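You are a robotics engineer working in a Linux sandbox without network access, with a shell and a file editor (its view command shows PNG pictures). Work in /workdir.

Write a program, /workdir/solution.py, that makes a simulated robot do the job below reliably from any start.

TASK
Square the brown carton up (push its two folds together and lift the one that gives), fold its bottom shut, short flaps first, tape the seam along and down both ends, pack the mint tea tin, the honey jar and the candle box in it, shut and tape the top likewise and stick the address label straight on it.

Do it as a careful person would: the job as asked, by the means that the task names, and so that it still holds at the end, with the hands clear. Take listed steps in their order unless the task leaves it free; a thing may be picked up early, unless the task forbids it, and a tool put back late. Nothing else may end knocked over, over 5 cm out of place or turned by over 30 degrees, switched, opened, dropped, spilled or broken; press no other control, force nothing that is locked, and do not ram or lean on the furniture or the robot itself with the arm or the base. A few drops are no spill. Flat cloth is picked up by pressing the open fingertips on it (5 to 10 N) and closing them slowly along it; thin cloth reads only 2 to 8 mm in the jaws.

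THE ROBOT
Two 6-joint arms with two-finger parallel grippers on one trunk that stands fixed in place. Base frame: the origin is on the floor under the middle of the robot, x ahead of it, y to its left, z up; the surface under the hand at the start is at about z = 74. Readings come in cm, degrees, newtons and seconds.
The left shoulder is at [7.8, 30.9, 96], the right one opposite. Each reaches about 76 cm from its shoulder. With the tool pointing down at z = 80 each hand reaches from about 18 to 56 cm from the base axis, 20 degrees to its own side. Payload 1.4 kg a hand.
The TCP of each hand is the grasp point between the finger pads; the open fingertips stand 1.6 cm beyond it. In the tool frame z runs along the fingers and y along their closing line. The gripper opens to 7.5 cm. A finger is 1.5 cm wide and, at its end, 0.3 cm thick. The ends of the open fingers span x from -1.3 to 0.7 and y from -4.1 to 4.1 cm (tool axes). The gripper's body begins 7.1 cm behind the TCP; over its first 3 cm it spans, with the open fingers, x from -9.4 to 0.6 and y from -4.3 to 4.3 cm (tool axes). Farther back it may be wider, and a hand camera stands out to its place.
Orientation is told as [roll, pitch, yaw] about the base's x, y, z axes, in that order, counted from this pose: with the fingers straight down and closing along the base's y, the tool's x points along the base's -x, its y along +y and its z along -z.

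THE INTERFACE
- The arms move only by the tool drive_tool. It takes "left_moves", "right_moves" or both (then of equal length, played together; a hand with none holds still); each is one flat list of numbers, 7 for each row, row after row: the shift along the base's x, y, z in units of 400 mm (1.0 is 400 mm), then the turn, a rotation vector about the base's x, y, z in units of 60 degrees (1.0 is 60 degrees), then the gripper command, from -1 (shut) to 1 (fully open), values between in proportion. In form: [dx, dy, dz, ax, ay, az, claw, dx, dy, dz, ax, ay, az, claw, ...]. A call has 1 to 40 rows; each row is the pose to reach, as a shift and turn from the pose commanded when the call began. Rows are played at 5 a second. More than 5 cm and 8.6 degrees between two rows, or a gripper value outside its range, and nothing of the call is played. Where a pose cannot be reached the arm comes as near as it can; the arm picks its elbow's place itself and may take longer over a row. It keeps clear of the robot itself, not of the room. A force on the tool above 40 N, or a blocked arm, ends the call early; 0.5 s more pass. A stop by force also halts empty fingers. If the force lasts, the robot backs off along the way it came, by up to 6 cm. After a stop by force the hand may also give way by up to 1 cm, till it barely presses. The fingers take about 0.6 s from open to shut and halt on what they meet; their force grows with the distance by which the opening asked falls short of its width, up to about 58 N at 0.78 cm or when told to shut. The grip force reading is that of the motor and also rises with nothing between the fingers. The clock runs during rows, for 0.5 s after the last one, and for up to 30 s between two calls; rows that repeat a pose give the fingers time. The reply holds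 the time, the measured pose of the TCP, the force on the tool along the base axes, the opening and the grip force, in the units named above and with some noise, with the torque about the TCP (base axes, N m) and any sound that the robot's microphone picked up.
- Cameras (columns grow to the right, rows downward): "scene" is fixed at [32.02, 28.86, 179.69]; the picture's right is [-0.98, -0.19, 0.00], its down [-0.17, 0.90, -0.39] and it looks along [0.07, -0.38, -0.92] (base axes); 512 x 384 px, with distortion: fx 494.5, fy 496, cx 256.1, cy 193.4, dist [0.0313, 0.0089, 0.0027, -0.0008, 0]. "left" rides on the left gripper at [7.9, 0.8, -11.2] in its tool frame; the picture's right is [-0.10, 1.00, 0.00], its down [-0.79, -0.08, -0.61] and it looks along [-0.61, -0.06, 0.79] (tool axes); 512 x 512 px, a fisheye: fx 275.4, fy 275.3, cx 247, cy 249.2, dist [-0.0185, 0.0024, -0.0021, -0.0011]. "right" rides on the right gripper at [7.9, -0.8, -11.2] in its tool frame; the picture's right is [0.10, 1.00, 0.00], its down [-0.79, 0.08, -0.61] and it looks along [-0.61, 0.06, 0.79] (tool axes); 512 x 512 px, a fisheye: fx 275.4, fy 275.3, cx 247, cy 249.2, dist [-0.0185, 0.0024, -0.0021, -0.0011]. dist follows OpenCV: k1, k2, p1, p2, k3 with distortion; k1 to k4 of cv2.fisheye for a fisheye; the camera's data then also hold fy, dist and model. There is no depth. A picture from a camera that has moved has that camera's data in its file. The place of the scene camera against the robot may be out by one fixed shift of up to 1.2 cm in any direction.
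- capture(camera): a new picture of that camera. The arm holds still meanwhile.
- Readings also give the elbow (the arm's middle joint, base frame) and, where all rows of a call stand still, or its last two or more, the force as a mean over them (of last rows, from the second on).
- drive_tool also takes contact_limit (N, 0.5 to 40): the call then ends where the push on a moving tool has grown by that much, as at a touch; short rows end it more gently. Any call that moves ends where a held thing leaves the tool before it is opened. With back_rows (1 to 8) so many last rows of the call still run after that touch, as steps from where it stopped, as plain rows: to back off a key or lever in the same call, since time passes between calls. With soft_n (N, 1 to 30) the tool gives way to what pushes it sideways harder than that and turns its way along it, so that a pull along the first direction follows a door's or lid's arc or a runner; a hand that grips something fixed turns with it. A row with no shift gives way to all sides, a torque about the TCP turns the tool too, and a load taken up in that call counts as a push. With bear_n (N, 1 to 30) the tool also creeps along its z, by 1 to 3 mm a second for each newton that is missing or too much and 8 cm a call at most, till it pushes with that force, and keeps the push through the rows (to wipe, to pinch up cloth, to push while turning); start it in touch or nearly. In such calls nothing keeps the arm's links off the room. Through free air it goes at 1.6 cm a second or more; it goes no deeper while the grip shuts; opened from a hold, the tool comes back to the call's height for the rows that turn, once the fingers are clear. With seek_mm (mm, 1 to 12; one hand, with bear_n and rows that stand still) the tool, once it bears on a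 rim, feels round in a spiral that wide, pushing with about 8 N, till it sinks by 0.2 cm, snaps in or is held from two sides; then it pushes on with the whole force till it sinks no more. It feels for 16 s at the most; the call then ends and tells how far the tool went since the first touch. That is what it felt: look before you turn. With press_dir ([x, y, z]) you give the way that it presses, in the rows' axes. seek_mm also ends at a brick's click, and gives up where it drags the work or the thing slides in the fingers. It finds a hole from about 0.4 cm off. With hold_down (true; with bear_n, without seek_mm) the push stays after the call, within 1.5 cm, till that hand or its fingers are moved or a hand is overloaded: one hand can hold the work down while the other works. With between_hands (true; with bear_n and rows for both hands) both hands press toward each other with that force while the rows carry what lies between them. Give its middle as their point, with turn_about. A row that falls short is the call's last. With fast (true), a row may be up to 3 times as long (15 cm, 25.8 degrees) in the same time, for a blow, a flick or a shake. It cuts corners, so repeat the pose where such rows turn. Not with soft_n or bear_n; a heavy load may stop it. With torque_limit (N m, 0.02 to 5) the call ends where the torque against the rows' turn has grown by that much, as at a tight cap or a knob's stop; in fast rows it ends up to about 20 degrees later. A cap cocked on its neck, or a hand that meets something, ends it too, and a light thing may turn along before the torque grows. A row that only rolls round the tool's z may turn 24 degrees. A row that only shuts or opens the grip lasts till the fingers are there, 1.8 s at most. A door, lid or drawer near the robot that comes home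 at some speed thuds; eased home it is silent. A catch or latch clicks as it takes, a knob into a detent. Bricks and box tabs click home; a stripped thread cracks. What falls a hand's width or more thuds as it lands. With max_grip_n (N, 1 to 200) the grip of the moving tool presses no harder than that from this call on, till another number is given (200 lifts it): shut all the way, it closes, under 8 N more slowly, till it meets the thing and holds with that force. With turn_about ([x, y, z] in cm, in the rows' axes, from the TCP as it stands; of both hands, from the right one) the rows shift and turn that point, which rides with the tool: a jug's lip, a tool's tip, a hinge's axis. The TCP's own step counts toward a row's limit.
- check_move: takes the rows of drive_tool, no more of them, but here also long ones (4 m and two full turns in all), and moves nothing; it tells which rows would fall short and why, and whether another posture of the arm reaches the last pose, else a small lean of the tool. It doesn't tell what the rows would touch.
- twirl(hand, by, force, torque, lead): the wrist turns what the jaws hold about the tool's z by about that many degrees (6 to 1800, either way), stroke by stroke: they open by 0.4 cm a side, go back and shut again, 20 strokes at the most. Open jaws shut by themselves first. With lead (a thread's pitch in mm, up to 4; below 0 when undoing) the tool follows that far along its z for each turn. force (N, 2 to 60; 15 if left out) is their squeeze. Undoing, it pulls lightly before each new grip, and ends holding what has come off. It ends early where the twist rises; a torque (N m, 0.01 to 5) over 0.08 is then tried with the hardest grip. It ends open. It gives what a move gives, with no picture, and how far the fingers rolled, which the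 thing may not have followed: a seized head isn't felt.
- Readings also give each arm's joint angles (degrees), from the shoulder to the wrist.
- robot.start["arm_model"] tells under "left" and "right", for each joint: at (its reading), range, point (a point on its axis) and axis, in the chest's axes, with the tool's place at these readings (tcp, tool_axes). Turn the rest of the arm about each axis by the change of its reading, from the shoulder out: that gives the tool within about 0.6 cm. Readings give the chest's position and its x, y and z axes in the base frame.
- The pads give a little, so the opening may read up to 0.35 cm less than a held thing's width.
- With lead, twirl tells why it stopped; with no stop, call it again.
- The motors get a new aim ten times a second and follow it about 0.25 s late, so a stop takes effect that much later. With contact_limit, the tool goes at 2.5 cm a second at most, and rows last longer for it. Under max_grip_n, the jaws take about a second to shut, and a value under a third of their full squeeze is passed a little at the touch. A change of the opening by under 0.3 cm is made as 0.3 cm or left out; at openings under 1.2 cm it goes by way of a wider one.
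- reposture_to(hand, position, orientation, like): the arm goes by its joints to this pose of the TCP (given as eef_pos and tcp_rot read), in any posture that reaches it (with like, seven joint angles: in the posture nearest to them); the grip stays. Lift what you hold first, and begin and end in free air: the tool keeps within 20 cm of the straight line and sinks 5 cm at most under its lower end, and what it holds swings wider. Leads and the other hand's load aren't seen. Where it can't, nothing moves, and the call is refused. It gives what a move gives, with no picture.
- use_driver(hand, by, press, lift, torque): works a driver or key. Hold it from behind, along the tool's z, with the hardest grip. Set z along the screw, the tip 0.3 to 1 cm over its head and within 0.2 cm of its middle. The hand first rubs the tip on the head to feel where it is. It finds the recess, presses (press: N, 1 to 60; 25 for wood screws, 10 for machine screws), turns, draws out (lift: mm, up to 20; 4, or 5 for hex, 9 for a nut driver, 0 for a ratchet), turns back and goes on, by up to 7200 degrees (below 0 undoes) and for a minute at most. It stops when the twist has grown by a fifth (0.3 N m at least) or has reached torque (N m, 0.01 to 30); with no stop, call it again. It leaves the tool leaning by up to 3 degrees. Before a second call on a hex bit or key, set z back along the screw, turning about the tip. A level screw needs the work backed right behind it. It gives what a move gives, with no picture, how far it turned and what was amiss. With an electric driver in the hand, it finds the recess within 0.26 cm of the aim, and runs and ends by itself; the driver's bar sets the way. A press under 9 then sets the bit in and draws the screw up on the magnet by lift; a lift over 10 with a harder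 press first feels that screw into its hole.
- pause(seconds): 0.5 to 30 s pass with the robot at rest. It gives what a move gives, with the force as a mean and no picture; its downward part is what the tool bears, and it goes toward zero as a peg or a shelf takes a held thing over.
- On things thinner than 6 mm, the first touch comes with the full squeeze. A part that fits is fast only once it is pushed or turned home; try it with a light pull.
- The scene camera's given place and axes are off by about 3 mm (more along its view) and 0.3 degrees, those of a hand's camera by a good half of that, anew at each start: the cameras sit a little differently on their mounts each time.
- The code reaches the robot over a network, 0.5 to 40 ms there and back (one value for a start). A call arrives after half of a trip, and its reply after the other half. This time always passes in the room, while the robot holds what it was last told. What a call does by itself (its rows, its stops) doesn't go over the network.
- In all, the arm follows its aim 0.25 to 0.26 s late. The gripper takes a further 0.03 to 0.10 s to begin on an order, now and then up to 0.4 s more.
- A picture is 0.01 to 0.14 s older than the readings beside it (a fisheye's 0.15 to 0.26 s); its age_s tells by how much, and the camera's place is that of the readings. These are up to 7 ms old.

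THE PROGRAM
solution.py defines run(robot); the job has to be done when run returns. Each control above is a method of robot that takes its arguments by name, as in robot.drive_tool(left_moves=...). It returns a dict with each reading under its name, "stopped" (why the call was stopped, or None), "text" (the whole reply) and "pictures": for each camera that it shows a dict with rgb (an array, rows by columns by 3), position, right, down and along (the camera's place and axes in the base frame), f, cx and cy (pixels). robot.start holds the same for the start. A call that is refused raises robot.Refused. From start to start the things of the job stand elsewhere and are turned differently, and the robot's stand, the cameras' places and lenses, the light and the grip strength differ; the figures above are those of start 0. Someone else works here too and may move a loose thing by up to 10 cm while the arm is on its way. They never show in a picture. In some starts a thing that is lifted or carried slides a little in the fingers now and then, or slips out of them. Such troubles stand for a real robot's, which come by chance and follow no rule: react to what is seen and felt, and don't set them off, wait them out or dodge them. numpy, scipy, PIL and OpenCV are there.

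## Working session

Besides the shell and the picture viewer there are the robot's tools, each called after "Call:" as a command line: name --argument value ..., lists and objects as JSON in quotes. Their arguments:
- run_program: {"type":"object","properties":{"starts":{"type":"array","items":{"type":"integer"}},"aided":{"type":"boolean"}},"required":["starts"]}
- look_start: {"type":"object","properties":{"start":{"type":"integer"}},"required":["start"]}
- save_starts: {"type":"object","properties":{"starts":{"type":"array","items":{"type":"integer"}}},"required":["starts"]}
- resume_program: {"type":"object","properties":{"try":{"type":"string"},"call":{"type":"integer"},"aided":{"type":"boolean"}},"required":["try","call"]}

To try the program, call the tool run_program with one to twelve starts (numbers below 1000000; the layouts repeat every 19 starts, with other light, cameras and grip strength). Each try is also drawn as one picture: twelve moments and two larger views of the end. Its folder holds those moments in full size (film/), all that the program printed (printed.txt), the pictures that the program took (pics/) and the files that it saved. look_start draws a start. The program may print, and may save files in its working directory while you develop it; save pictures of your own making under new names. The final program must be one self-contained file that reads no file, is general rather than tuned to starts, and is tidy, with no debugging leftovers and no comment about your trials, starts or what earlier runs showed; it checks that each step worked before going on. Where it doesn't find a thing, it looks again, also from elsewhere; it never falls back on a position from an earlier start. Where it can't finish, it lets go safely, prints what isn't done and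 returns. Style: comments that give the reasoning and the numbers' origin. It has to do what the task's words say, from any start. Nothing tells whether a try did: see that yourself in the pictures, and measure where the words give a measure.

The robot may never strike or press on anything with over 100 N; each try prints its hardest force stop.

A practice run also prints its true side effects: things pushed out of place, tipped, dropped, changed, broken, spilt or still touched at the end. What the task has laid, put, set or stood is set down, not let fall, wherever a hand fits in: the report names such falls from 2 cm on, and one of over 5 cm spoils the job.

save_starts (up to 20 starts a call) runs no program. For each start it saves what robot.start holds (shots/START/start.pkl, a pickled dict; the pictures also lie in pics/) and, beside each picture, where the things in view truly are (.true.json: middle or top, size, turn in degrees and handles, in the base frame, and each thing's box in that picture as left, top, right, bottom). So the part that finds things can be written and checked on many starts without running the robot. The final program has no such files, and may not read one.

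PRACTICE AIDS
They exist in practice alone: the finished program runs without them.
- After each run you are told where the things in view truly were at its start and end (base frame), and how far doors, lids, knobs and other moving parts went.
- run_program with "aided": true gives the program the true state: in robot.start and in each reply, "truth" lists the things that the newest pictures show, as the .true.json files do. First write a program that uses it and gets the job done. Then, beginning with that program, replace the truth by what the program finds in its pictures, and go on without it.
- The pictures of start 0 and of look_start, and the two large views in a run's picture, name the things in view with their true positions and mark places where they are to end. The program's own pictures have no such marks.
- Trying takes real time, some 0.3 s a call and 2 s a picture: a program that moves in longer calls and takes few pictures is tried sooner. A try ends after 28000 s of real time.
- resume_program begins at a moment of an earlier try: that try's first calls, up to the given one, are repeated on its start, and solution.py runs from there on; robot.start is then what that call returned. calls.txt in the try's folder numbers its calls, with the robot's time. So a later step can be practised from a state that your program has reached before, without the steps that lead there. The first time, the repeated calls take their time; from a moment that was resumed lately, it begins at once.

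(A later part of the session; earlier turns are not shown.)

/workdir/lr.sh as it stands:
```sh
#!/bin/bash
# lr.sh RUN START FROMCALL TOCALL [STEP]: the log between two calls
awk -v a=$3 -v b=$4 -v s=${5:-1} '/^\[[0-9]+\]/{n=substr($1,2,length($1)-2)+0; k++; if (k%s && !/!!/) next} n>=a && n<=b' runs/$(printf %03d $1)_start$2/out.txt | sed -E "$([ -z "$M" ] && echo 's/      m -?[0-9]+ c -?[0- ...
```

```bash
cd /workdir && cat p/l_pack.py p/n_run.py
```

```text
# ---------------------------------------------------------------- packing

GOODS = (TIN, JAR, CANDLES)
TRAY_FLOOR, CARTON_FLOOR = 0.6, 0.75      # above the table
# For each good: its size, the turn after which it looks the same, and the ranges of u and v for its middle in the carton.
# All stand crosswise. The right end stays free, so that the flap there can be bent in far enough to stay down.
PACKING = {TIN.name: ((5, 5, 6.8), 90, (-7.6, -7), (2.8, 4)), JAR.name: ((5, 5, 6.4), 1, (-7.5, -6.2), (-4, -2.8)),
           CANDLES.name: ((9, 4.6, 5), 180, (-0.8, 0.8), (-4, 4))}


def packing_place(bench, arm):
    """A hand can reach straight down only near its shoulder. The flaps are spread, but must leave it a way to the goods."""
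    room = [rectangle(0, 0, 0, LENGTH, WIDTH, 4), rectangle(0, 0, 8, LENGTH + 6, WIDTH + 6, 4)]
    return bench.best_place(bench.carton, (37, -13 if arm is bench.left else -22, -56), (1.5, 2, 4), balls(np.vstack(room)[:, 0], 3),
                            lambda places: 2 * np.maximum(norm(places[:, :2] - shoulder(arm.side)[:2]) - 54, 0) ** 2)


def plan_packing(bench, arm, carton, good):
    """A cost, the grip in the good's frame, and the tool's pose and the good's place as it is set down in the carton."""
    size, period, u_range, v_range = PACKING[good.name]
    size, gap, space = vec(*size), size[1] + 1, bench.space(good.name, 'carton').plus(carton.boxes())
    shell = grid([-1, 0, 1], [-1, 0, 1], [0.3, 0.65, 1]) * size * (0.5, 0.5, 1) * ((0.8, 0.8, 1) if period == 1 else 1)

    def poses(x):
        """x: the grip's turn, lean, depth and offset; the good's turn in the carton, its two tilts and its place."""
        turn, lean, depth, offset, final, tilt_u, tilt_v, u, v = x.T
        G = rz(np.round(turn / period) * period) @ ry(lean) @ DOWN
        g = point_of(offset, 0, size[2] - depth) - G @ TIP
        final = 90 + np.round((final - 90) / period) * period
        R = carton.R @ rx(tilt_u) @ ry(tilt_v) @ rz(final)
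        foot = carton.at() + point_of(u, v, 0) @ carton.R.T
        foot[:, 2] = TABLE + CARTON_FLOOR - (grid([-1, 1], [-1, 1], [0]) * size / 2 @ R.transpose(0, 2, 1))[..., 2].min(1)
        return (g, G), (foot, R), final

    def cost(x):
        (g, G), (foot, R), _ = poses(x)
        points = foot[:, None] + shell @ R.transpose(0, 2, 1)
        total = (x[:, 1] / 50) ** 2 + 2 * (2.2 - x[:, 2]) + (x[:, 3] / 2) ** 2 + (x[:, 5] ** 2 + x[:, 6] ** 2) / 100
        u, v, _ = ((points - carton.at()) @ carton.R).T
        total += 9 * np.maximum(np.maximum(u - 3.3, abs(v) + 0.5 - WIDTH / 2).max(0), 0) ** 2 + 99 * (abs(v).max(0) > WIDTH / 2)
        take, leave = (good.at(0, 0, TRAY_FLOOR) + g @ good.R.T, good.R @ G), (foot + apply(R, g), R @ G)
        total += sum(strain(arm.solve(*pose)[1]) for pose in (take, raised(take, 7), leave, raised(leave, 4))) / 2
        best = np.argsort(total)[:300]
        total[best] += 9 * np.maximum(1.2 - box_distance(points[best], space.things).min(1), 0) ** 2 - 999
        for pose, wider in (leave, 0), (raised(leave, 3), 0), (take, 1), (raised(take, 3.5), 1), (raised(take, 7.5), 1):
            total = posture_cost(arm, *pose, gap + wider, space, total, room=1.5, keep=200)
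        return total + 999

    slack = (size[0] - 5) / 2
    x, least = search(cost, (-180, -45, 1.3, -slack, -180, -15, -15, u_range[0], v_range[0]),
                      (180, 45, 2.2, slack, 180, 15, 15, u_range[1], v_range[1]), 8000, 6)
    cost(x[None]); print('  pack', good.name, arm.name, x, '%.0f' % least)  # DEV
    (g, G), (foot, R), final = poses(x[None])
    place = replace(good, x=foot[0, 0], y=foot[0, 1], yaw=carton.yaw + final[0], z=TABLE + CARTON_FLOOR - TRAY_FLOOR)
    return least, (g[0] + TRAY_FLOOR * Z, G[0]), (foot[0] + R[0] @ g[0], R[0] @ G[0]), place


def way_out(bench, arm, pose, up, gap, name):
    """Poses from a set-down to above the flaps. The higher the hand is, the more it may swing. up: of the good, in the tool frame."""
    stages, space = [], bench.space(name).beside(bench.rig.other(arm))
    for height in range(3, 19, 3):
        swing = RANDOM.random((400, 1)) * ((height - 3) / 15) ** 0.7
        rotations = turned(RANDOM.normal(0, 30, (400, 3)) * swing) @ pose[1]
        positions = pose[0] + Z * height + RANDOM.normal(0, (4, 4, 0), (400, 3)) * swing
        stages.append((positions, rotations, 10 * (1 - (rotations @ up)[:, 2]), space))
    return thread(arm, stages, gap, 6, 200)[0]


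def put_in(bench, arm, name):
    rig, size = bench.rig, vec(*PACKING[name][0])
    gap, plan = size[1] + 1, []

    def grip(good):
        cost, *plan[:] = plan_packing(bench, arm, bench.carton, good)
        if cost > 45 + 30 * bench.failures:
            raise Trouble(f'the {arm.name} hand cannot set the {name} into the carton')
        return plan[0]

    filling = grid(np.linspace(-1, 1, int(size[0] / 2)), [-1, 1], [0, 0.5, 1]) * (size - 2) * (0.5, 0.5, 1) + (1 + TRAY_FLOOR) * Z
    park(rig, rig.other(arm), bench.space())
    pick_up(bench, arm, name, grip, (gap + 1, size[1] - 0.05), 20, balls(filling, 1.15), (2, filling.mean(0)))
    (_, G), leave, place = plan
    way = way_out(bench, arm, leave, G[2], gap, name)
    travel(rig, arm, way[-1], bench.space(name), upright=G[2])
    rig.settle(arm)
    if not stands_at(bench.carton, bench.look(bench.carton, arm)):
        raise Trouble('the carton has been moved')
    rig.move(arm, *way[::-1], step=1.2)
    rig.settle(arm)
    rig.move(arm, leave, step=0.5, hold=2)
    arm.let_go()
    bench.note(place)
    rig.jaws(arm, gap)
    rig.move(arm, *way, step=1.5, hold=2)
    bench.look(place, arm, least=0.2)


def pack(bench, name):
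    """Packs a good with the hand that has more room for it. From then on the good counts as part of the carton."""
    def bother(choice):
        return plan_packing(bench, *choice, bench.things[name])[0] + 8 * (choice[1] is not bench.carton)

    def inside(up_to):
        u, v, _ = ((bench.things[name].edges()[0] - bench.carton.at()) @ bench.carton.R).T
        return u.mean() > -LENGTH / 2 and abs(v.mean()) < WIDTH / 2 and u.max() < up_to

    # The right flap's edge comes down to the goods at u = 4.3, and can shove them a little.
    limit = 4.3 + bench.failures / 2
    if bench.failures:
        bench.look(bench.things[name], bench.left, aim=True, least=0.2)
    if not inside(limit):
        choices = [(arm, bench.carton) for arm in bench.rig.arms]
        if not inside(LENGTH / 2 + 1):
            choices += [(arm, packing_place(bench, arm)) for arm in bench.rig.arms]
        arm, place = min(choices, key=bother)
        stand_up(bench, place, 1)
        put_in(bench, arm, name)
    if not inside(limit):
        raise Trouble(f'the {name} is not in its place in the carton')
    carton = bench.carton
    filling = [((centre - carton.at()) @ carton.R, carton.R.T @ R, half) for centre, R, half in bench.things.pop(name).boxes()]
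    bench.note(replace(carton, contents=(*carton.contents, *filling)))
# ---------------------------------------------------------------- the job

def bottom_place(bench):
    # There has to be room for the carton to be sheared both ways, and behind it for a hand and for it to be tipped over.
    room = [grid([-15, 15], [-5, 5], [3, 20]), grid([-11, -4, 4, 11], [14], [0.1]), grid([-11, -4, 4, 11], [19], [13])]
    return work_place(bench, Carton(0, 0, 0), balls(np.vstack(room), 2))


def top_place(bench):
    room = rectangle(0, 0, 15, LENGTH + 8, WIDTH + 8, 4)[:, 0]
    return work_place(bench, Carton(0, 0, 0, under=90), balls(room, 4))


def leeway(bench):
    """How far the carton may stand from its place while its flaps are bent. After a failure, that may have been too far."""
    return 2.2 if bench.failures else 4


def square_up(bench):
    open_carton(bench)
    stand_up(bench, bottom_place(bench))
    set_square(bench)


def fold_short_bottom_flaps(bench):
    """They are bent far into the carton, so that they stay level and the long ones can pass over them."""
    bend_until(bench, SHORT, 156, lambda angles: angles >= 87)
    return carry(bench, bottom_place(bench), [bench.left])


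def fold_bottom(bench):
    if bench.carton.lying:
        square_up(bench)
    slide(bench, bottom_place(bench), leeway(bench))
    fold_shut(bench, fold_short_bottom_flaps)


def turn_over(bench):
    if not bench.carton.under:
        slide(bench, bottom_place(bench))
        tip_over(bench)
    stand_up(bench, packing_place(bench, bench.left))


def spread_flaps(bench):
    """Bends the flaps outward, to make room for the hand."""
    stand_up(bench, packing_place(bench, bench.left), leeway(bench) + 2)
    for names in LONG, SHORT:
        bend_until(bench, names, -58, lambda angles: angles < -18)


def fold_top(bench):
    carton = inspect(bench, (), *bench.rig.arms)
    nearest = min((packing_place(bench, arm) for arm in bench.rig.arms), key=lambda place: norm(place.at() - carton.at()))
    slide(bench, nearest, leeway(bench))
    # From here on the fingers bear on the flaps over the goods, and need not keep clear of those.
    bench.note(replace(bench.carton, contents=()))
    fold_shut(bench, fold_short_top_flaps)


def put_gun_back(bench):
    move_gun(bench, bench.homes[GUN.name])


STEPS = {'make room beside the carton': lambda bench: lay_gun_aside(bench, flat_place(bench)),
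         'open the carton': open_carton,
         'square it up': square_up,
         'fold its bottom': fold_bottom,
         'tape its bottom': lambda bench: tape_seam(bench, bottom_place(bench)),
         'turn it over': turn_over,
         'spread its top flaps': spread_flaps,
         **{f'pack the {good.name}': lambda bench, name=good.name: pack(bench, name) for good in GOODS},
         'fold the top': fold_top,
         'tape the top': lambda bench: tape_seam(bench, top_place(bench)),
         'lay the label on': lay_label,
         'press the label down': press_label}


def survey(robot):
    """Calibrates the arms and finds all things. If one is missing, it looks again from other sides."""
    rig = Rig(robot)
    cameras = calibration_views(rig)
    fit_rig(rig, cameras)
    for way in (Z, Z - 0.4 * X, Z + 0.4 * Y):
        bench = Bench(rig)
        try:
            cameras += bench.survey_pictures(way)
            bench.find_all(cameras)
            return bench
        except Trouble as trouble:
            print('  !! SURVEY', trouble)  # DEV
            last = trouble
    raise last


def attempt(bench, step):
    """Runs a step. Each step starts from what it sees, so after a failure it can be run again."""
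    for bench.failures in range(5):
        try:
            if bench.failures:
                withdraw(bench)
            if bench.doubts:
                bench.settle_doubt(skew=8)
            if bench.failures and not bench.carton.lying and not bench.carton.taped:
                inspect(bench, LONG + SHORT, *bench.rig.arms)
            return step(bench)
        except Trouble as trouble:
            print('  !! RETRY', trouble, [f.name for f in traceback.extract_tb(trouble.__traceback__)][1:])  # DEV
            last = trouble
    with suppress(Trouble):
        withdraw(bench)
    raise last


def run(robot):
    try:
        bench = survey(robot)
    except Trouble as trouble:
        print(f'Nothing is done: {trouble}.')
        return
    # The gun goes back even if the parcel could not be finished.
    for steps in STEPS, {'put the tape gun back': put_gun_back}:
        for number, step in enumerate(steps.values()):
            try:
                attempt(bench, step)
            except Trouble as trouble:
                print(f'Not done: {", ".join(list(steps)[number:])}. Reason: {trouble}.')
                break
    with suppress(Trouble):
        withdraw(bench)
```

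```bash
cd /workdir && cat lq.sh; ./lq.sh 141 3041 930 1113 | cut -c1-260
```

```text
#!/bin/bash
W=400 ./lr.sh "$@" | sed -E 's/[lr]b=(9[0-9]|10[0-9]) //g; s/[fB]b=(89|9[01]) //g; s/th=8[789] //; s/ t90//; s/ (79.0|86.4) y/ y/; s/\| true.*//; s/-0\.0/0/g; s/ 0\.0/ 0/g' | cut -c1-${WW:-150}
[931] l 33.0 -7.8 97.9 e -0.3 -0.5 0.6 | lt=-33 Bt=-27 ft=-31 rt=-36 43.3 -8.8 y-54
  LOOK mint tea tin 34.9 -6.2 36.2  moved -0.3 -0.1 1.1 score 0.74 err 0 0 0 1.2
MARK tin call 933 cpu 78 clock None
  place carton 36.7 -13.8 -55.0 cost 0.2
  place carton 37.0 -21.9 -55.9 cost 0
  pack honey jar left [-41.2  -1.8   1.6   0.  133.6   0.4   5.9  -6.2  -3.6] 12
  pack honey jar right [12.5 -7.1  1.6  0.  76.9 -2.7  9.4 -6.2 -3.9] 4
  pack honey jar left [19.7  4.9  1.9  0.  73.2  5.   6.3 -6.2 -3.4] 12
  pack honey jar right [-44.6  -2.9   1.7   0.  131.8  -0.5  13.3  -6.9  -3.8] 4
[935] l 28.1 44.7 103.1 e -0.2 0.1 0 | Bt=-27 rt=-36 ft=-31 lt=-33 43.3 -8.8 y-54
  pack honey jar right [-9.2 -8.5  1.4  0.  86.6 -1.8 13.6 -7.  -3.8] 5
[937] r 27.9 12.9 87.1 e 0 0 -0.1 | lt=-33 ft=-31 Bt=-27 43.3 -8.8 y-54
  LOOK honey jar 27.9 13.3 9.7  moved 0 0.4 9.7 score 0.63 err 0 0.3 0 0
  pack honey jar right [58.1 -7.1  1.9  0.  28.6 -2.9 12.  -6.6 -3.9] 5
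[941] r 27.9 13.3 86.6 e -0.1 0.2 -0.1 | lt=-33 ft=-31 Bt=-27 43.3 -8.8 y-54
  LOOK honey jar 27.7 13.1 19.7  moved -0.2 -0.1 10.0 score 0.51 err -0.2 0.2 0 0
  pack honey jar right [79.3 -6.   1.7  0.   8.2 -0.5 10.6 -6.2 -3.5] 6
[945] r 27.7 13.1 86.8 e -0.1 0.2 -0.1 | lt=-33 ft=-31 Bt=-27 43.3 -8.8 y-54
  LOOK honey jar 27.8 13.1 30.6  moved 0.1 -0.1 11.0 score 0.54 err -0.1 0.1 0 0
  pack honey jar right [26.8 -7.4  1.9  0.  57.7 -3.4 14.9 -7.1 -3.9] 5
[949] r 27.8 13.1 86.6 e -0.1 -0.2 -0.4 | lt=-33 ft=-31 Bt=-27 43.3 -8.8 y-54
  LOOK honey jar 27.9 13.5 19.7  moved 0.2 0.4 -10.9 score 0.54 err 0.1 0.5 0 0
  !! RETRY the honey jar does not stay where it is ['<lambda>', 'pack', 'put_in', 'pick_up', 'approach']
[953] l 28.1 44.7 103.1 e -0.2 0 0 | lt=-33 ft=-31 Bt=-27 43.3 -8.8 y-54
[955] r 27.8 -44.3 103.2 e 0 0 0 | Bt=-27 rt=-36 ft=-31 lt=-33 43.3 -8.8 y-54
[957] l 40.4 -1.1 97.6 e -0.3 -0.2 -0.1 | ft=-31 lt=-33 Bt=-27 rt=-36 43.3 -8.8 y-54
[960] r 37.6 -27.0 95.5 e -0.1 0 -0.2 | rt=-36 Bt=-27 ft=-31 lt=-33 43.3 -8.8 y-54
  LOOK carton 37.2 -13.4 -54.2 skew 93 moved 0 0.3 0.7 score 0.55 err 0.1 0.3 0 -0.2
  FLAPS near -26 (0.60) 
  FLAPS far -32 (0.52) 
  FLAPS left -33 (0.57) 
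  FLAPS right -38 (0.41) 
[964] l 31.7 26.7 91.7 e -0.1 0.1 -0.2 | rt=-36 Bt=-27 ft=-31 lt=-33 43.3 -8.8 y-54
  LOOK honey jar 28.1 14.5 24.4  moved 0.2 1.1 4.6 score 0.43 err 0.2 1.5 0 0
  place carton 36.7 -13.7 -55.5 cost 0.3
  place carton 37.0 -21.9 -56.2 cost 0
  pack honey jar left [11.2  7.4  1.6  0.  80.7  5.1  6.1 -6.2 -3.2] 9
  pack honey jar right [-65.    5.4   1.5   0.  159.8  -0.2  12.2  -6.2  -3.9] 4
  pack honey jar left [ -95.3    1.5    1.9    0.  -172.4    1.8    6.4   -6.2   -3.8] 9
  pack honey jar right [ 77.8 -11.3   1.7   0.    9.4  -5.6  12.3  -6.8  -3.6] 6
[968] l 28.1 44.7 103.1 e -0.1 0 0.2 | rt=-36 Bt=-27 ft=-31 lt=-33 43.3 -8.8 y-54
  pack honey jar right [-63.3  -0.9   1.9   0.  151.2  -0.3  14.   -7.   -3.9] 5
[970] r 28.1 14.5 86.6 e -0.2 0 -0.6 | lt=-33 ft=-31 Bt=-27 43.3 -8.8 y-54
  LOOK honey jar 27.8 13.3 34.6  moved -0.3 -1.3 10.2 score 0.55 err 0 0.3 0 0
  pack honey jar right [-47.   -5.9   1.5   0.  131.6  -0.6   9.7  -6.2  -3.8] 5
[974] r 27.8 13.3 87.0 e 0.1 0.3 0.2 | lt=-33 ft=-31 Bt=-27 43.3 -8.8 y-54
  LOOK honey jar 28.0 13.4 35.8  moved 0.1 0.1 1.2 score 0.58 err 0.1 0.4 0 0
[978] r 28.0 13.3 82.5 e -0.2 -0.2 -0.2 | lt=-33 ft=-31 Bt=-27 43.3 -8.8 y-54
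[980] r 28.0 13.3 82.5 e 0 0 -0.5 | lt=-33 ft=-31 Bt=-27 43.3 -8.8 y-54
[982] r 28.0 13.3 82.5 e -0.1 -0.1 -0.6 | lt=-33 ft=-31 Bt=-27 43.3 -8.8 y-54
[984] r 28.0 13.3 82.5 e -0.1 -0.2 -0.5 | lt=-33 ft=-31 Bt=-27 43.3 -8.8 y-54
[986] r 28.0 13.3 79.5 e 0.1 0.2 0.9 | lt=-33 ft=-31 Bt=-27 43.3 -8.8 y-54
[988] r 28.0 13.3 79.5 e 0.1 0 0.5 gap 4.7 | lt=-33 ft=-31 Bt=-27 43.3 -8.8 y-54
[990] r 28.0 13.3 85.5 e 0.4 0.5 0.9 gap 4.7 | lt=-33 ft=-31 Bt=-27 43.3 -8.8 y-54
[992] r 35.9 7.4 100.0 e 0 0 0 gap 1.86 | lt=-33 ft=-31 Bt=-27 rt=-36 43.3 -8.8 y-54 !! stopped in row 6 (right hand): the held thing left the tool; t
  !! RETRY stopped in row 6 (right hand): the held thing left the tool; the commanded pose is now the measured one ['<lambda>', 'pack', 'put_in', 'tra
[994] r 35.9 7.4 100.0 e 0.2 0.1 0.1 | lt=-33 ft=-31 Bt=-27 rt=-36 43.3 -8.8 y-54
[996] l 28.1 44.7 103.1 e 0 0 0 | lt=-33 ft=-31 Bt=-27 rt=-36 43.3 -8.8 y-54
[998] r 27.8 -44.3 103.2 e 0.1 -0.1 0.1 | Bt=-27 rt=-36 ft=-31 lt=-33 43.3 -8.8 y-54
[1000] l 40.9 -0.3 96.9 e -0.3 -0.1 0 | ft=-31 lt=-33 Bt=-27 rt=-36 43.3 -8.8 y-54
[1003] r 37.0 -26.4 96.8 e 0.1 -0.1 -0.2 | rt=-36 ft=-31 Bt=-27 lt=-33 43.3 -8.8 y-54
  LOOK carton 37.2 -13.4 -54.2 skew 92 moved 0 0 0.1 score 0.56 err 0.1 0.3 0 -0.2
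  FLAPS near -26 (0.58) 
  FLAPS far -32 (0.48) 
  FLAPS left -33 (0.58) 
  FLAPS right -38 (0.49) 
[1007] l 40.9 22.6 92.1 e 0 0.4 -0.2 | rt=-36 Bt=-27 ft=-31 lt=-33 43.3 -8.8 y-54
  LOOK honey jar 32.5 16.1 67.0  moved -5.3 6.9 33.4 score 0.21 err 0.7 0.4 0 0
  place carton 36.7 -13.8 -54.9 cost 0.3
  place carton 37.0 -22.0 -55.7 cost 0
  pack honey jar left [-21.4   1.6   2.    0.  112.7   4.6   6.1  -6.2  -3.4] 9
  pack honey jar right [-16.9 -20.8   1.9   0.  103.4  -3.8   7.2  -6.2  -3.6] 11
  pack honey jar left [-173.3    9.     1.6    0.   -95.5    6.2    5.6   -6.2   -3.3] 8
  pack honey jar right [ -6.1 -18.2   1.6   0.   89.4  -9.9  14.2  -7.2  -3.8] 8
[1011] r 27.8 -44.3 103.2 e 0.3 -0.1 0.3 | lt=-33 Bt=-27 rt=-36 ft=-31 43.3 -8.8 y-54
  pack honey jar left [-10.2   9.7   1.8   0.  101.    9.8   6.1  -6.2  -3. ] 9
[1013] l 32.5 16.1 86.7 e -0.1 -0.1 -0.1 | lt=-33 ft=-31 Bt=-27 rt=-36 43.3 -8.8 y-54
  LOOK honey jar 31.4 14.3 34.9  moved -1.1 -1.8 -32.1 score 0.41 err -0.4 -1.4 0 0
  pack honey jar left [-67.9  -2.3   1.6   0.  159.9  -1.6   5.5  -6.2  -3.9] 8
[1017] l 31.4 14.3 86.9 e 0.1 -0.1 0.1 | lt=-33 ft=-31 Bt=-27 rt=-36 43.3 -8.8 y-54
  LOOK honey jar 29.9 16.2 38.5  moved -1.4 1.9 3.6 score 0.49 err -1.8 0.5 0 0
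  pack honey jar left [-109.9   -1.7    2.     0.  -156.8   -0.1    6.5   -6.2   -3.8] 9
[1021] l 29.9 16.2 86.5 e -0.1 0.1 0 | lt=-33 ft=-31 Bt=-27 rt=-36 43.3 -8.8 y-54
  LOOK honey jar 30.6 18.0 35.7  moved 0.7 1.8 -2.8 score 0.38 err -1.1 2.3 0 0
  pack honey jar left [-87.6   2.9   1.6   0.  178.9   2.3   5.9  -6.2  -3.7] 8
[1025] l 30.6 18.0 86.9 e 0 0.1 0 | lt=-33 ft=-31 Bt=-27 rt=-36 43.3 -8.8 y-54
  LOOK honey jar 30.5 18.2 34.5  moved -0.1 0.1 -1.2 score 0.37 err -1.2 2.5 0 0
[1029] l 30.5 18.2 82.4 e -0.3 0.2 0.1 | lt=-33 ft=-31 Bt=-27 rt=-36 43.3 -8.8 y-54
[1031] l 30.5 18.2 82.4 e -0.1 0.1 -0.2 | lt=-33 ft=-31 Bt=-27 rt=-36 43.3 -8.8 y-54
[1033] l 30.5 18.2 82.4 e 0 0.1 -0.2 | lt=-33 ft=-31 Bt=-27 rt=-36 43.3 -8.8 y-54
[1035] l 30.5 18.2 82.4 e -0.1 0.1 -0.2 | lt=-33 ft=-31 Bt=-27 rt=-36 43.3 -8.8 y-54
[1037] l 30.5 18.2 79.4 e 0.3 -0.2 0.3 | lt=-33 ft=-31 Bt=-27 rt=-36 43.3 -8.8 y-54
[1039] l 30.5 18.2 79.4 e 0.4 -0.2 0.1 | lt=-33 ft=-31 Bt=-27 rt=-36 43.3 -8.8 y-54
  !! RETRY the fingers missed the honey jar ['<lambda>', 'pack', 'put_in', 'pick_up']
[1041] l 31.0 18.0 83.5 e 0.4 -0.1 0 | lt=-33 ft=-31 Bt=-27 rt=-36 43.3 -8.8 y-54
[1043] l 31.4 18.4 87.5 e 0.3 -0.1 0 | lt=-33 ft=-31 Bt=-27 rt=-36 43.3 -8.8 y-54
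[1045] l 28.1 44.7 103.1 e 0 0.2 0.2 | Bt=-27 rt=-36 ft=-31 lt=-33 43.3 -8.8 y-54
[1047] r 27.8 -44.3 103.2 e 0.2 -0.1 0.3 | Bt=-27 rt=-36 ft=-31 lt=-33 43.3 -8.8 y-54
[1049] l 40.4 -0.5 97.2 e -0.2 -0.2 0 | ft=-31 lt=-33 Bt=-27 rt=-36 43.3 -8.8 y-54
[1052] r 37.2 -27.4 95.6 e 0 -0.1 -0.2 | rt=-36 ft=-31 Bt=-27 lt=-33 43.3 -8.8 y-54
  LOOK carton 37.2 -13.4 -54.3 skew 93 moved 0 0 -0.2 score 0.56 err 0.1 0.3 0 -0.3
  FLAPS near -26 (0.57) 
  FLAPS far -33 (0.48) 
  FLAPS left -33 (0.55) 
  FLAPS right -38 (0.44) 
[1056] l 32.8 31.4 90.8 e -0.1 0.2 -0.1 | rt=-36 Bt=-27 ft=-31 lt=-33 43.3 -8.8 y-54
  LOOK honey jar 31.0 19.7 33.7  moved 0.4 1.5 -0.8 score 0.29 err -0.7 4.1 0 0
  place carton 36.6 -13.8 -55.3 cost 0.2
  place carton 37.1 -22.1 -56.1 cost 0
  pack honey jar left [-70.9  -1.5   1.9   0.  164.2   0.1   6.1  -6.2  -3.7] 9
  pack honey jar right [ 54.7 -24.6   1.5   0.   16.4  -9.4  13.6  -6.7  -4. ] 10
  pack honey jar left [-172.8    7.9    1.8    0.   -95.3    6.7    6.    -6.2   -3.2] 9
  pack honey jar right [ 63.  -27.2   1.3   0.   17.7  -8.1   8.8  -6.2  -3.8] 9
[1060] r 27.8 -44.3 103.2 e 0.2 0 0.2 | Bt=-27 rt=-36 lt=-33 43.3 -8.8 y-54
  pack honey jar left [ -89.4    1.6    1.7    0.  -177.8    0.4    6.5   -6.2   -3.9] 9
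[1062] l 31.0 19.7 86.8 e -0.1 0 0 | lt=-33 Bt=-27 ft=-31 rt=-36 43.3 -8.8 y-54
  LOOK honey jar 30.3 19.3 29.1  moved -0.7 -0.3 -4.6 score 0.41 err -1.4 3.7 0 0
[1066] l 30.3 19.3 82.3 e -0.3 0.2 0 | lt=-33 Bt=-27 ft=-31 rt=-36 43.3 -8.8 y-54
[1068] l 30.3 19.3 82.3 e 0 0 -0.1 | lt=-33 Bt=-27 ft=-31 rt=-36 43.3 -8.8 y-54
[1070] l 30.3 19.3 79.3 e 0.1 -0.1 0.1 | lt=-33 Bt=-27 ft=-31 rt=-36 43.3 -8.8 y-54
[1072] l 30.3 19.3 79.3 e 0.1 -0.1 -0.1 | lt=-33 Bt=-27 ft=-31 rt=-36 43.3 -8.8 y-54
  !! RETRY the fingers missed the honey jar ['<lambda>', 'pack', 'put_in', 'pick_up']
[1074] l 30.2 19.2 83.1 e 0.3 -0.1 0 | lt=-33 Bt=-27 ft=-31 rt=-36 43.3 -8.8 y-54
[1076] l 30.7 19.2 87.1 e 0.3 -0.1 0 | lt=-33 Bt=-27 ft=-31 rt=-36 43.3 -8.8 y-54
[1078] l 28.1 44.7 103.1 e 0.1 0.2 0.1 | Bt=-27 rt=-36 ft=-31 lt=-33 43.3 -8.8 y-54
[1080] r 27.8 -44.3 103.2 e 0.1 -0.1 0.2 | Bt=-27 rt=-36 ft=-31 lt=-33 43.3 -8.8 y-54
[1082] l 40.0 -0.5 97.6 e -0.2 -0.3 0 | ft=-31 lt=-33 Bt=-27 rt=-36 43.3 -8.8 y-54
[1085] r 36.6 -27.4 96.4 e 0 -0.1 -0.1 | rt=-36 ft=-31 Bt=-27 lt=-33 43.3 -8.8 y-54
  LOOK carton 37.2 -13.4 -54.4 skew 93 moved 0.1 0 0 score 0.56 err 0.2 0.3 0 -0.4
  FLAPS near -26 (0.58) 
  FLAPS far -33 (0.52) 
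  FLAPS left -33 (0.53) 
  FLAPS right -38 (0.39) 
[1089] l 32.0 32.0 91.9 e 0 0.2 0 | rt=-36 Bt=-27 ft=-31 lt=-33 43.3 -8.8 y-54
  LOOK honey jar 30.9 19.5 34.1  moved 0.6 0.2 5.0 score 0.26 err -0.8 4.0 0 0
  place carton 36.6 -13.7 -55.6 cost 0.2
  place carton 37.0 -22.0 -55.9 cost 0
  pack honey jar left [-22.3  -2.    1.9   0.  113.    0.5   5.8  -6.2  -3.7] 10
  pack honey jar right [ 55.1 -24.3   1.8   0.   21.   -6.1  11.3  -6.3  -3.7] 12
  pack honey jar left [ -99.2    4.1    1.8    0.  -168.8    4.6    5.8   -6.2   -3.3] 9
  pack honey jar right [  5.3 -24.6   1.8   0.   86.2  -7.6  11.8  -6.9  -3.9] 12
[1093] r 27.8 -44.3 103.2 e 0.1 0 0.3 | Bt=-27 rt=-36 lt=-33 43.3 -8.8 y-54
  pack honey jar left [-11.9   4.8   2.2   0.  104.1   4.2   6.7  -6.2  -3.6] 10
[1095] l 30.9 19.5 86.3 e -0.1 0 -0.1 | lt=-33 Bt=-27 ft=-31 rt=-36 43.3 -8.8 y-54
  LOOK honey jar 30.4 15.2 10.6  moved -0.4 -4.3 -23.5 score 0.48 err -1.2 -0.4 0 0
  pack honey jar left [-83.4  -3.5   1.9   0.  176.8  -0.8   6.2  -6.2  -3.6] 9
[1099] l 30.4 15.2 86.6 e -0.1 0.1 -0.1 | lt=-33 ft=-31 Bt=-27 rt=-36 43.3 -8.8 y-54
  LOOK honey jar 30.2 17.8 0.6  moved -0.2 2.6 -9.9 score 0.38 err -1.5 2.2 0 0
  pack honey jar left [ -9.4  -1.4   1.6   0.  101.6  -2.4   5.7  -6.2  -3.8] 9
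[1103] l 30.2 17.8 86.9 e -0.2 0.2 -0.1 | lt=-33 ft=-31 Bt=-27 rt=-36 43.3 -8.8 y-54
  LOOK honey jar 29.7 16.2 -6.8  moved -0.5 -1.7 -7.4 score 0.40 err -2.0 0.6 0 0
  pack honey jar left [78.5 -2.7  2.   0.  13.7 -0.1  6.3 -6.2 -3.8] 10
[1107] l 29.7 16.2 86.5 e -0.1 0.1 -0.1 | lt=-33 ft=-31 Bt=-27 rt=-36 43.3 -8.8 y-54
  LOOK honey jar 30.8 13.6 -18.2  moved 1.1 -2.5 -11.4 score 0.47 err -0.8 -1.9 0 0
  !! RETRY the honey jar does not stay where it is ['<lambda>', 'pack', 'put_in', 'pick_up', 'approach']
[1111] l 28.1 44.7 103.1 e 0.1 0.2 0.2 gap 2.84 | Bt=-27 rt=-36 ft=-31 lt=-33 43.3 -8.8 y-54
[1113] r 27.8 -44.3 103.2 e 0.1 -0.1 0.3 | Bt=-27 rt=-36 ft=-31 lt=-33 43.3 -8.8 y-54
Traceback (most recent call last):
  File "solution.py", line 2854, in run
    try: dev_main(Spy(robot))
         ~~~~~~~~^^^^^^^^^^^^
  File "solution.py", line 2890, in dev_main
    bench = dev_survey(robot); mark(bench, 'survey'); dev_steps(bench, 'aside')
                                                      ~~~~~~~~~^^^^^^^^^^^^^^^^
  File "solution.py", line 2887, in dev_steps
    for k in names[names.index(first):names.index(last) + 1]: attempt(bench, DSTEPS[k]); mark(bench, k)
                                                              ~~~~~~~^^^^^^^^^^^^^^^^^^
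  File "solution.py", line 2756, in attempt
    raise last
  File "solution.py", line 2750, in attempt
    return step(bench)
  File "solution.py", line 2716, in <lambda>
    **{f'pack the {good.name}': lambda bench, name=good.name: pack(bench, name) for good in GOODS},
                                                              ~~~~^^^^^^^^^^^^^
  File "solution.py", line 2544, in pack
    put_in(bench, arm, name)
    ~~~~~~^^^^^^^^^^^^^^^^^^
  File "solution.py", line 2508, in put_in
    pick_up(bench, arm, name, grip, (gap + 1, size[1] - 05), 20, balls(filling, 1.15), (2, filling.mean(0)))
    ~~~~~~~^^^^^^^^^^^^^^^^^^^^^^^^^^^^^^^^^^^^^^^^^^^^^^^^^^^^^^^^^^^^^^^^^^^^^^^^^^^^^^^^^^^^^^^^^^^^^^^^^^^
  File "solution.py", line 1484, in pick_up
    thing = bench.approach(name, hover, gap=gaps[0])
  File "solution.py", line 1394, in approach
    raise Trouble(f'the {name} does not stay where it is')
<run_path>.Trouble: the honey jar does not stay where it is
```

```bash
cd /workdir && cat p/g_bench.py p/h_gun.py
```

```text
# ---------------------------------------------------------------- the bench: what is known about the table

class Bench:
    """The robot with what it has seen of the table."""

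    def __init__(self, rig):
        self.rig, self.left, self.right = rig, rig.left, rig.right
        self.things = {}         # by name, all that stands on the table
        self.homes = {}          # the same as it was first seen
        self.gun_place = None    # where the tape gun lies between its uses
        self.doubts = []         # how else the carton may stand, while a step is under way
        self.failures = 0        # of the step that is under way
        self.views = []          # the latest look
        self.bare = None         # for each square cm, the distance to the table's edge or to something unknown

    @property
    def carton(self):
        return self.things['carton']

    def note(self, thing):
        self.things[thing.name] = thing
        return thing

    def others(self, *names):
        return [thing for thing in self.things.values() if thing.name not in names]

    def space(self, *without):
        return Space(BODY + [TABLE_TOP] + boxes_of(self.others(*without)))

    def bare_at(self, points):
        x, y = np.clip(np.round(points[..., :2] - (10, -90)).astype(int), 0, (69, 139)).T
        return self.bare[x, y].T

    def view(self, arm, target, space, way=None, distance=36.0):
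        """A hand camera's picture of the target, if possible from this direction."""
        rig = self.rig
        space = space.beside(rig.other(arm))
        blockers = link_boxes(-arm.side, rig.other(arm).q, 0) + BODY

        def poses(x):
            sight = rz(x[:, 0]) @ ry(90 + x[:, 1])
            # The fingers cover the picture's lower half; what lies 12 degrees off the tool's axis is in the clear.
            R = sight @ rz(x[:, 2]) @ ry(12)
            eye = target - sight[..., 2] * x[:, 3:]
            return eye - R @ (EYE * (1, arm.side, 1)), R, eye

        def cost(x):
            p, R, eye = poses(x)
            q = arm.solve(p, R)[0]
            wish = ((x[:, 3] - distance) / 6) ** 2 + (norm(q - arm.aim) / 120) ** 2
            wish += 12 * (1 - unit(eye - target) @ (Z if way is None else unit(way)))
            line = target + np.linspace(0.2, 1, 6)[:, None, None] * (eye - target)
            return posture_cost(arm, p, R, arm.grip, space, wish + 5 * (box_distance(line, blockers).min(0) < 4), room=4, keep=120)

        x, least = search(cost, (-180, 25, -180, 0.7 * distance), (180, 90, 180, 1.4 * distance), 2500, 3)
        if least > 200:
            raise Trouble(f'the {arm.name} camera cannot be brought to bear')
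        p, R, _ = poses(x[None])
        travel(rig, arm, (p[0], R[0]), space, hold=3)
        return rig.capture(arm.name)

    def look(self, model, *arms, aim=False, least=0.25, **more):
        """Finds a thing that should be where the model has it, but may have been moved by a hand's breadth.

        The first pictures are taken from where the arms stand, unless aim is set. more: other fields to fit.
        """
        doubts, others = [guess for guess in self.doubts if guess.name == model.name], self.others(model.name)
        for way, turn in ((Z + 0.5 * Y, 30), (Z - 0.5 * X, 60), (Z + 0.5 * X, 90)):
            space = self.space(model.name).plus(boxes_of([model, *doubts]))
            cameras = [self.view(arm, model.at(), space, way * (1, arm.side, 1)) if aim else self.rig.capture(arm.name) for arm in arms]
            self.views = [View(camera, self.rig) for camera in cameras + [self.rig.capture('scene')]]
            found, score = locate(self.views, model, 0, 8, others, **more)
            fits = [locate(self.views, model, 12, turn, others, **more)]
            fits += [locate(self.views, guess, 12, turn, others, skew=min(guess.skew / 4, 12)) for guess in doubts]
            moved, better = max(fits, key=lambda fit: fit[1])
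            if better > score + 0.05:
                found, score = moved, better
            report(self, model, found, score, fits)  # DEV
            if score > least:
                self.doubts = [] if doubts else self.doubts
                return self.note(found)
            aim = True
        raise Trouble(f'the {model.name} is not to be seen')

    def settle_doubt(self, **more):
        """Looks whether the carton has come to stand as was hoped, or in one of the other ways."""
        hoped, *self.doubts = *self.doubts, self.carton
        self.note(hoped)
        return self.look(hoped, *self.rig.arms, aim=True, **more)

    def approach(self, name, poses, gap, **more):
        """Brings the hands to poses(thing), {arm: pose}, and sees from there where the thing is now."""
        for _ in range(4):
            thing = self.things[name]
            planned = poses(thing)
            bring(self.rig, planned, self.space(), gap, hold=3)
            seen = self.look(thing, *planned, **more)
            there = all(norm(arm.goal[0] - pose[0]) < 0.1 for arm, pose in planned.items())
            if there and norm(seen.at() - thing.at()) < 1.5 and abs(seen.yaw - thing.yaw) < 9:
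                return seen
        raise Trouble(f'the {name} does not stay where it is')

    def best_place(self, thing, wish, give, room, extra=lambda places: 0):
        """The thing at the place (x, y, yaw) that comes nearest to the wish and leaves it room.

        give: by how much each may miss the wish at a cost of 1. room: balls, in the thing's frame and with their height
        above the table, that have to be free; those on the table also have to lie on its bare top.
        """
        boxes = BODY + boxes_of(self.others(thing.name))

        def cost(places):
            points = point_of(*places.T[:2], TABLE)[:, None] + room[:, :3] @ rz(-places[:, 2])
            lack = np.maximum(room[:, 3] - box_distance(points, boxes), 0).max(1)
            off = np.maximum(1 - self.bare_at(points[:, room[:, 2] == 0]) / 2, 0).mean(1)
            return norm((places - wish) / give) ** 2 + 9 * lack ** 2 + 40 * off + extra(places)

        (x, y, yaw), _ = search(cost, vec(*wish) - 4 * vec(*give), vec(*wish) + 4 * vec(*give), 1500, 4)
        print('  place', thing.name, fmt((x, y, yaw)), 'cost %.1f' % _)  # DEV
        return replace(thing, x=x, y=y, yaw=yaw)

    def survey_pictures(self, way):
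        """Pictures of each arm's side of the table, from this direction."""
        cameras = []
        for arm, targets in ((self.left, ((36, 16), (42, -8))), (self.right, ((40, -26), (38, -54)))):
            cameras += [self.view(arm, vec(*target, TABLE + 3), UNSEEN, way, 42) for target in targets]
            park(self.rig, arm, UNSEEN)
        return cameras

    def find_all(self, cameras):
        """Finds everything, in the parts of the table that the arms can work in. The last four cameras look from above."""
        rig, views = self.rig, [View(camera, self.rig) for camera in cameras]

        def find(model, where, far, turn, least=0.3, **more):
            guess = replace(model, **dict(zip(('x', 'y', 'yaw'), where)))
            region = guess.at() + grid([-1, 0, 1], [-1, 0, 1], [0]) * far * 0.7
            # Each part of the region is searched in the views that show it best.
            sights = np.array([view.camera.p - region for view in views])
            quality = [view.sees(region, []) for view in views] * unit(sights)[..., 2] / norm(sights)
            best = [views[i] for i in np.unique(np.argsort(-quality, 0)[:2])]
            found = locate(best, guess, far, turn, self.others(model.name), **more)[0]
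            found, score = locate(views, found, 0, min(turn, 10), self.others(model.name), **more)
            if score < least:
                raise Trouble(f'the {model.name} is not to be seen')
            return self.note(found)

        # Matching pictures with one another leaves the height of the whole open by a centimetre or two; the label settles it.
        label = find(LABEL, (50, 14, 0), 24, 50, z=2)
        drop = Z * (label.z - TABLE)
        rig.scene_shift, rig.left.shift, rig.right.shift = rig.scene_shift - drop, rig.left.shift - drop, rig.right.shift - drop
        for camera in cameras:
            camera.place(rig)
        self.note(replace(label, z=TABLE))
        find(LEAFLET, (60, -17, 0), 20, 20)
        find(GUN, (40, -54, 0), 22, 50)
        find(Carton(0, 0, 0, FLAT, lying=1), (38, -24, -95), 20, 40, least=0.2)
        candles, tin = find(CANDLES, (36, 16, 0), 26, 90), find(TIN, (36, 16, 0), 26, 45)
        middle, row = (candles.at() + tin.at()) / 2, candles.at() - tin.at()
        jar = find(JAR, (*middle[:2], 0), 12, 0, least=0.25)
        # The tray's rim hardly shows against the table, but the goods stand in a row along its middle.
        find(TRAY, (jar.x, jar.y, math.degrees(math.atan2(row[1], row[0]))), 0, 5, least=0)
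        self.map_table(views)
        self.homes = dict(self.things)

    def map_table(self, views):
        """Bare table is what looks like wood from some side, or lies under a known thing."""
        cells = grid(range(10, 80), range(-90, 50), [TABLE]).reshape(70, 140, 3)
        wood = np.sort([view.tint_match(cells, 0)[0] for view in views], 0)[-2] > 0.55
        known = box_distance(cells + Z, boxes_of(self.others('carton'))) < 2.5
        bare = cv2.morphologyEx(np.uint8((wood | known) & (cells[..., 0] > 16)), cv2.MORPH_CLOSE, np.ones((3, 3)))
        self.bare = cv2.distanceTransform(np.pad(bare, 1), cv2.DIST_L2, 3)[1:-1, 1:-1]
# ---------------------------------------------------------------- carrying things

def in_hand(filling, g, G):
    """A thing's balls in the frame of a tool that has this pose in the thing's."""
    return np.c_[(filling[:, :3] - g) @ G, filling[:, 3]]


def pick_up(bench, arm, name, grip, gaps, squeeze, filling, load):
    """Lifts a thing. grip(thing): the tool's pose in its frame. gaps: of the open jaws and with the thing between them.

    filling: balls that fill it. load: its weight and its centre of mass. Both are in its frame.
    """
    rig, plan = bench.rig, []

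    def hover(thing):
        plan[:] = g, G = grip(thing)
        return {arm: (thing.at(*g) + 7.5 * Z, thing.R @ G)}

    thing = bench.approach(name, hover, gap=gaps[0])
    g, G = plan
    rig.move(arm, (thing.at(*g) + 3 * Z, thing.R @ G), step=1.5)
    rig.settle(arm)
    rig.shift(arm, -3 * Z, step=0.8, hold=1)
    rig.jaws(arm, 0, max_grip_n=squeeze)
    if abs(arm.gap - gaps[1]) > 0.4:
        raise Trouble(f'the fingers missed the {name}')
    arm.cargo = bench.things.pop(name), g, G
    arm.held, arm.load = in_hand(filling, g, G), (load[0], (load[1] - g) @ G)
    rig.shift(arm, 6 * Z, step=1.5)


def set_down(bench, arm, place=None):
    """Sets what the hand carries on the table: at this place, or where it came from."""
    rig, (thing, g, G) = bench.rig, arm.cargo
    place = place or thing
    travel(rig, arm, (place.at(*g) + 4 * Z, place.R @ G), bench.space())
    rig.settle(arm)
    rig.shift(arm, -4 * Z, step=0.8, hold=1)
    arm.let_go()
    bench.note(place)
    rig.jaws(arm, max(6, arm.gap + 1.5))
    rig.shift(arm, 8 * Z, step=2, hold=2)
    return bench.look(place, arm)


def withdraw(bench):
    """Ends whatever the hands were at: they put back what they carry, let go of the carton and go to their sides."""
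    rig = bench.rig
    for arm in rig.arms:
        arm.trim = np.zeros(6)
        with suppress(Stopped):
            if arm.cargo:
                rig.jaws(arm, 0)
            elif arm.grip == 0 and arm.gap > 0.15:
                rig.jaws(arm, max(3.5, arm.gap + 1.5))
        if arm.cargo and arm.gap < 1:
            # It has slipped out, and will be looked for under the hand.
            (thing, g, G), (p, R) = arm.cargo, arm.pose
            x, y, _ = p - R @ G.T @ g
            bench.note(replace(thing, x=x, y=y, yaw=thing.yaw + rotvec(R @ G.T @ thing.R.T)[2]))
            arm.let_go()
    for arm in rig.arms * 2:
        with suppress(Stopped):       # if one arm is in the other's way, that one gets free at its second turn
            back_off(rig, arm, bench.space(), 4)
    for arm in sorted(rig.arms, key=lambda arm: bool(arm.cargo)):
        if arm.cargo:
            set_down(bench, arm)
        park(rig, arm, bench.space().plus(boxes_of(bench.doubts)))


# ---------------------------------------------------------------- the tape gun

# In the gun's frame: where its handle is gripped, its roller, and its centre of mass (from the torque that it causes).
HANDLE, ROLLER, GUN_MASS, GUN_WEIGHT = vec(-5.5, -1.7, 2.5), vec(14, -4.9, 2.9), vec(3, 0.3, 2.6), 4.2
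HANDLE_WIDTH = 2.17
GUN_BALLS = np.vstack([balls(ring(3.65, 1.05, 2.9, 2.8, 8)[:, 0], 2.7), balls(grid([-14, -11, -8], [-1.65], [2.9]), 1.6),
                       balls(grid([10], [-2], [1.6, 4.2]), 1.5), balls(grid([14], [-4.9], [1.4, 4.4]), 1.2)])
# Only with the hand's camera toward the roller does the wrist have the range for a whole seam. As the gun lies at first,
# the wrist cannot turn that far, so it is first laid aside at another angle with the plain grip.
# The work grips go by the angle of the flaps underneath: once they are shut, the carton is lower and the hand has to lean more.
# It then grips nearer to the handle's end, which its body would meet.
PLAIN_GRIP = HANDLE, ry(-18) @ DOWN
WORK_GRIPS = {0: (HANDLE, ry(-20) @ rz(180) @ DOWN), 90: (HANDLE + (-2, 0, 0.6), ry(-32) @ rz(180) @ DOWN)}


def take_gun(bench, grip):
    pick_up(bench, bench.right, GUN.name, grip, (6, HANDLE_WIDTH), 200, GUN_BALLS, (GUN_WEIGHT, GUN_MASS))


def move_gun(bench, place):
    """Lays the gun at this place, with a grip as near to the plain one as the arm can take both here and there."""
    arm = bench.right

    def there(gun, slack):
        return max(norm(gun.at() - place.at()), abs(wrap(gun.yaw - place.yaw)) / 3) < slack

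    def grip(gun):
        aside, lean, flip = np.vstack([grid(range(-40, 41, 5), (-18, -30, -42), [0]), grid(range(-40, 41, 5), (-18, -4, 10), [180])]).T
        g, G = HANDLE + 0.03 * abs(aside)[:, None] * Z, rx(aside) @ ry(lean) @ rz(flip) @ DOWN
        margins = [arm.solve(now.placed(g) + up * Z, now.R @ G)[1] for now in (gun, place) for up in (0, 8)]
        best = np.argmin(strain(np.min(margins, 0)) + abs(aside) + abs(lean + 18) / 6 + flip / 90)
        return g[best], G[best]

    if not there(bench.things[GUN.name], 2):
        take_gun(bench, grip)
        if not there(set_down(bench, arm, place), 3.5):
            raise Trouble('the tape gun has not come to its place')


def lay_gun_aside(bench, flat):
    """Lays the gun out of the way of the flat carton's next place, and so that it can be taken up for work."""
    arm, gun = bench.right, bench.homes[GUN.name]
    room = np.vstack([GUN_BALLS + (0, 0, 0, 2), GUN_BALLS * (1, 1, 0, 0)])

    def awkward(places):
        guns = replace(gun, x=places[:, 0], y=places[:, 1], yaw=places[:, 2])
        margins = [arm.solve(guns.at(*g) + up * Z, guns.R @ G)[1] for g, G in (PLAIN_GRIP, *WORK_GRIPS.values()) for up in (0, 8)]
        near = box_distance(guns.placed(GUN_BALLS[:, :3]), flat.boxes()[:4]) - GUN_BALLS[:, 3]
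        return 3 * strain(np.min(margins, 0)) + 2 * np.maximum(8 - near.min(1), 0) ** 2

    bench.gun_place = bench.best_place(gun, (gun.x, min(gun.y, -58), gun.yaw + 15), (5, 5, 20), room, awkward)
    move_gun(bench, bench.gun_place)
```

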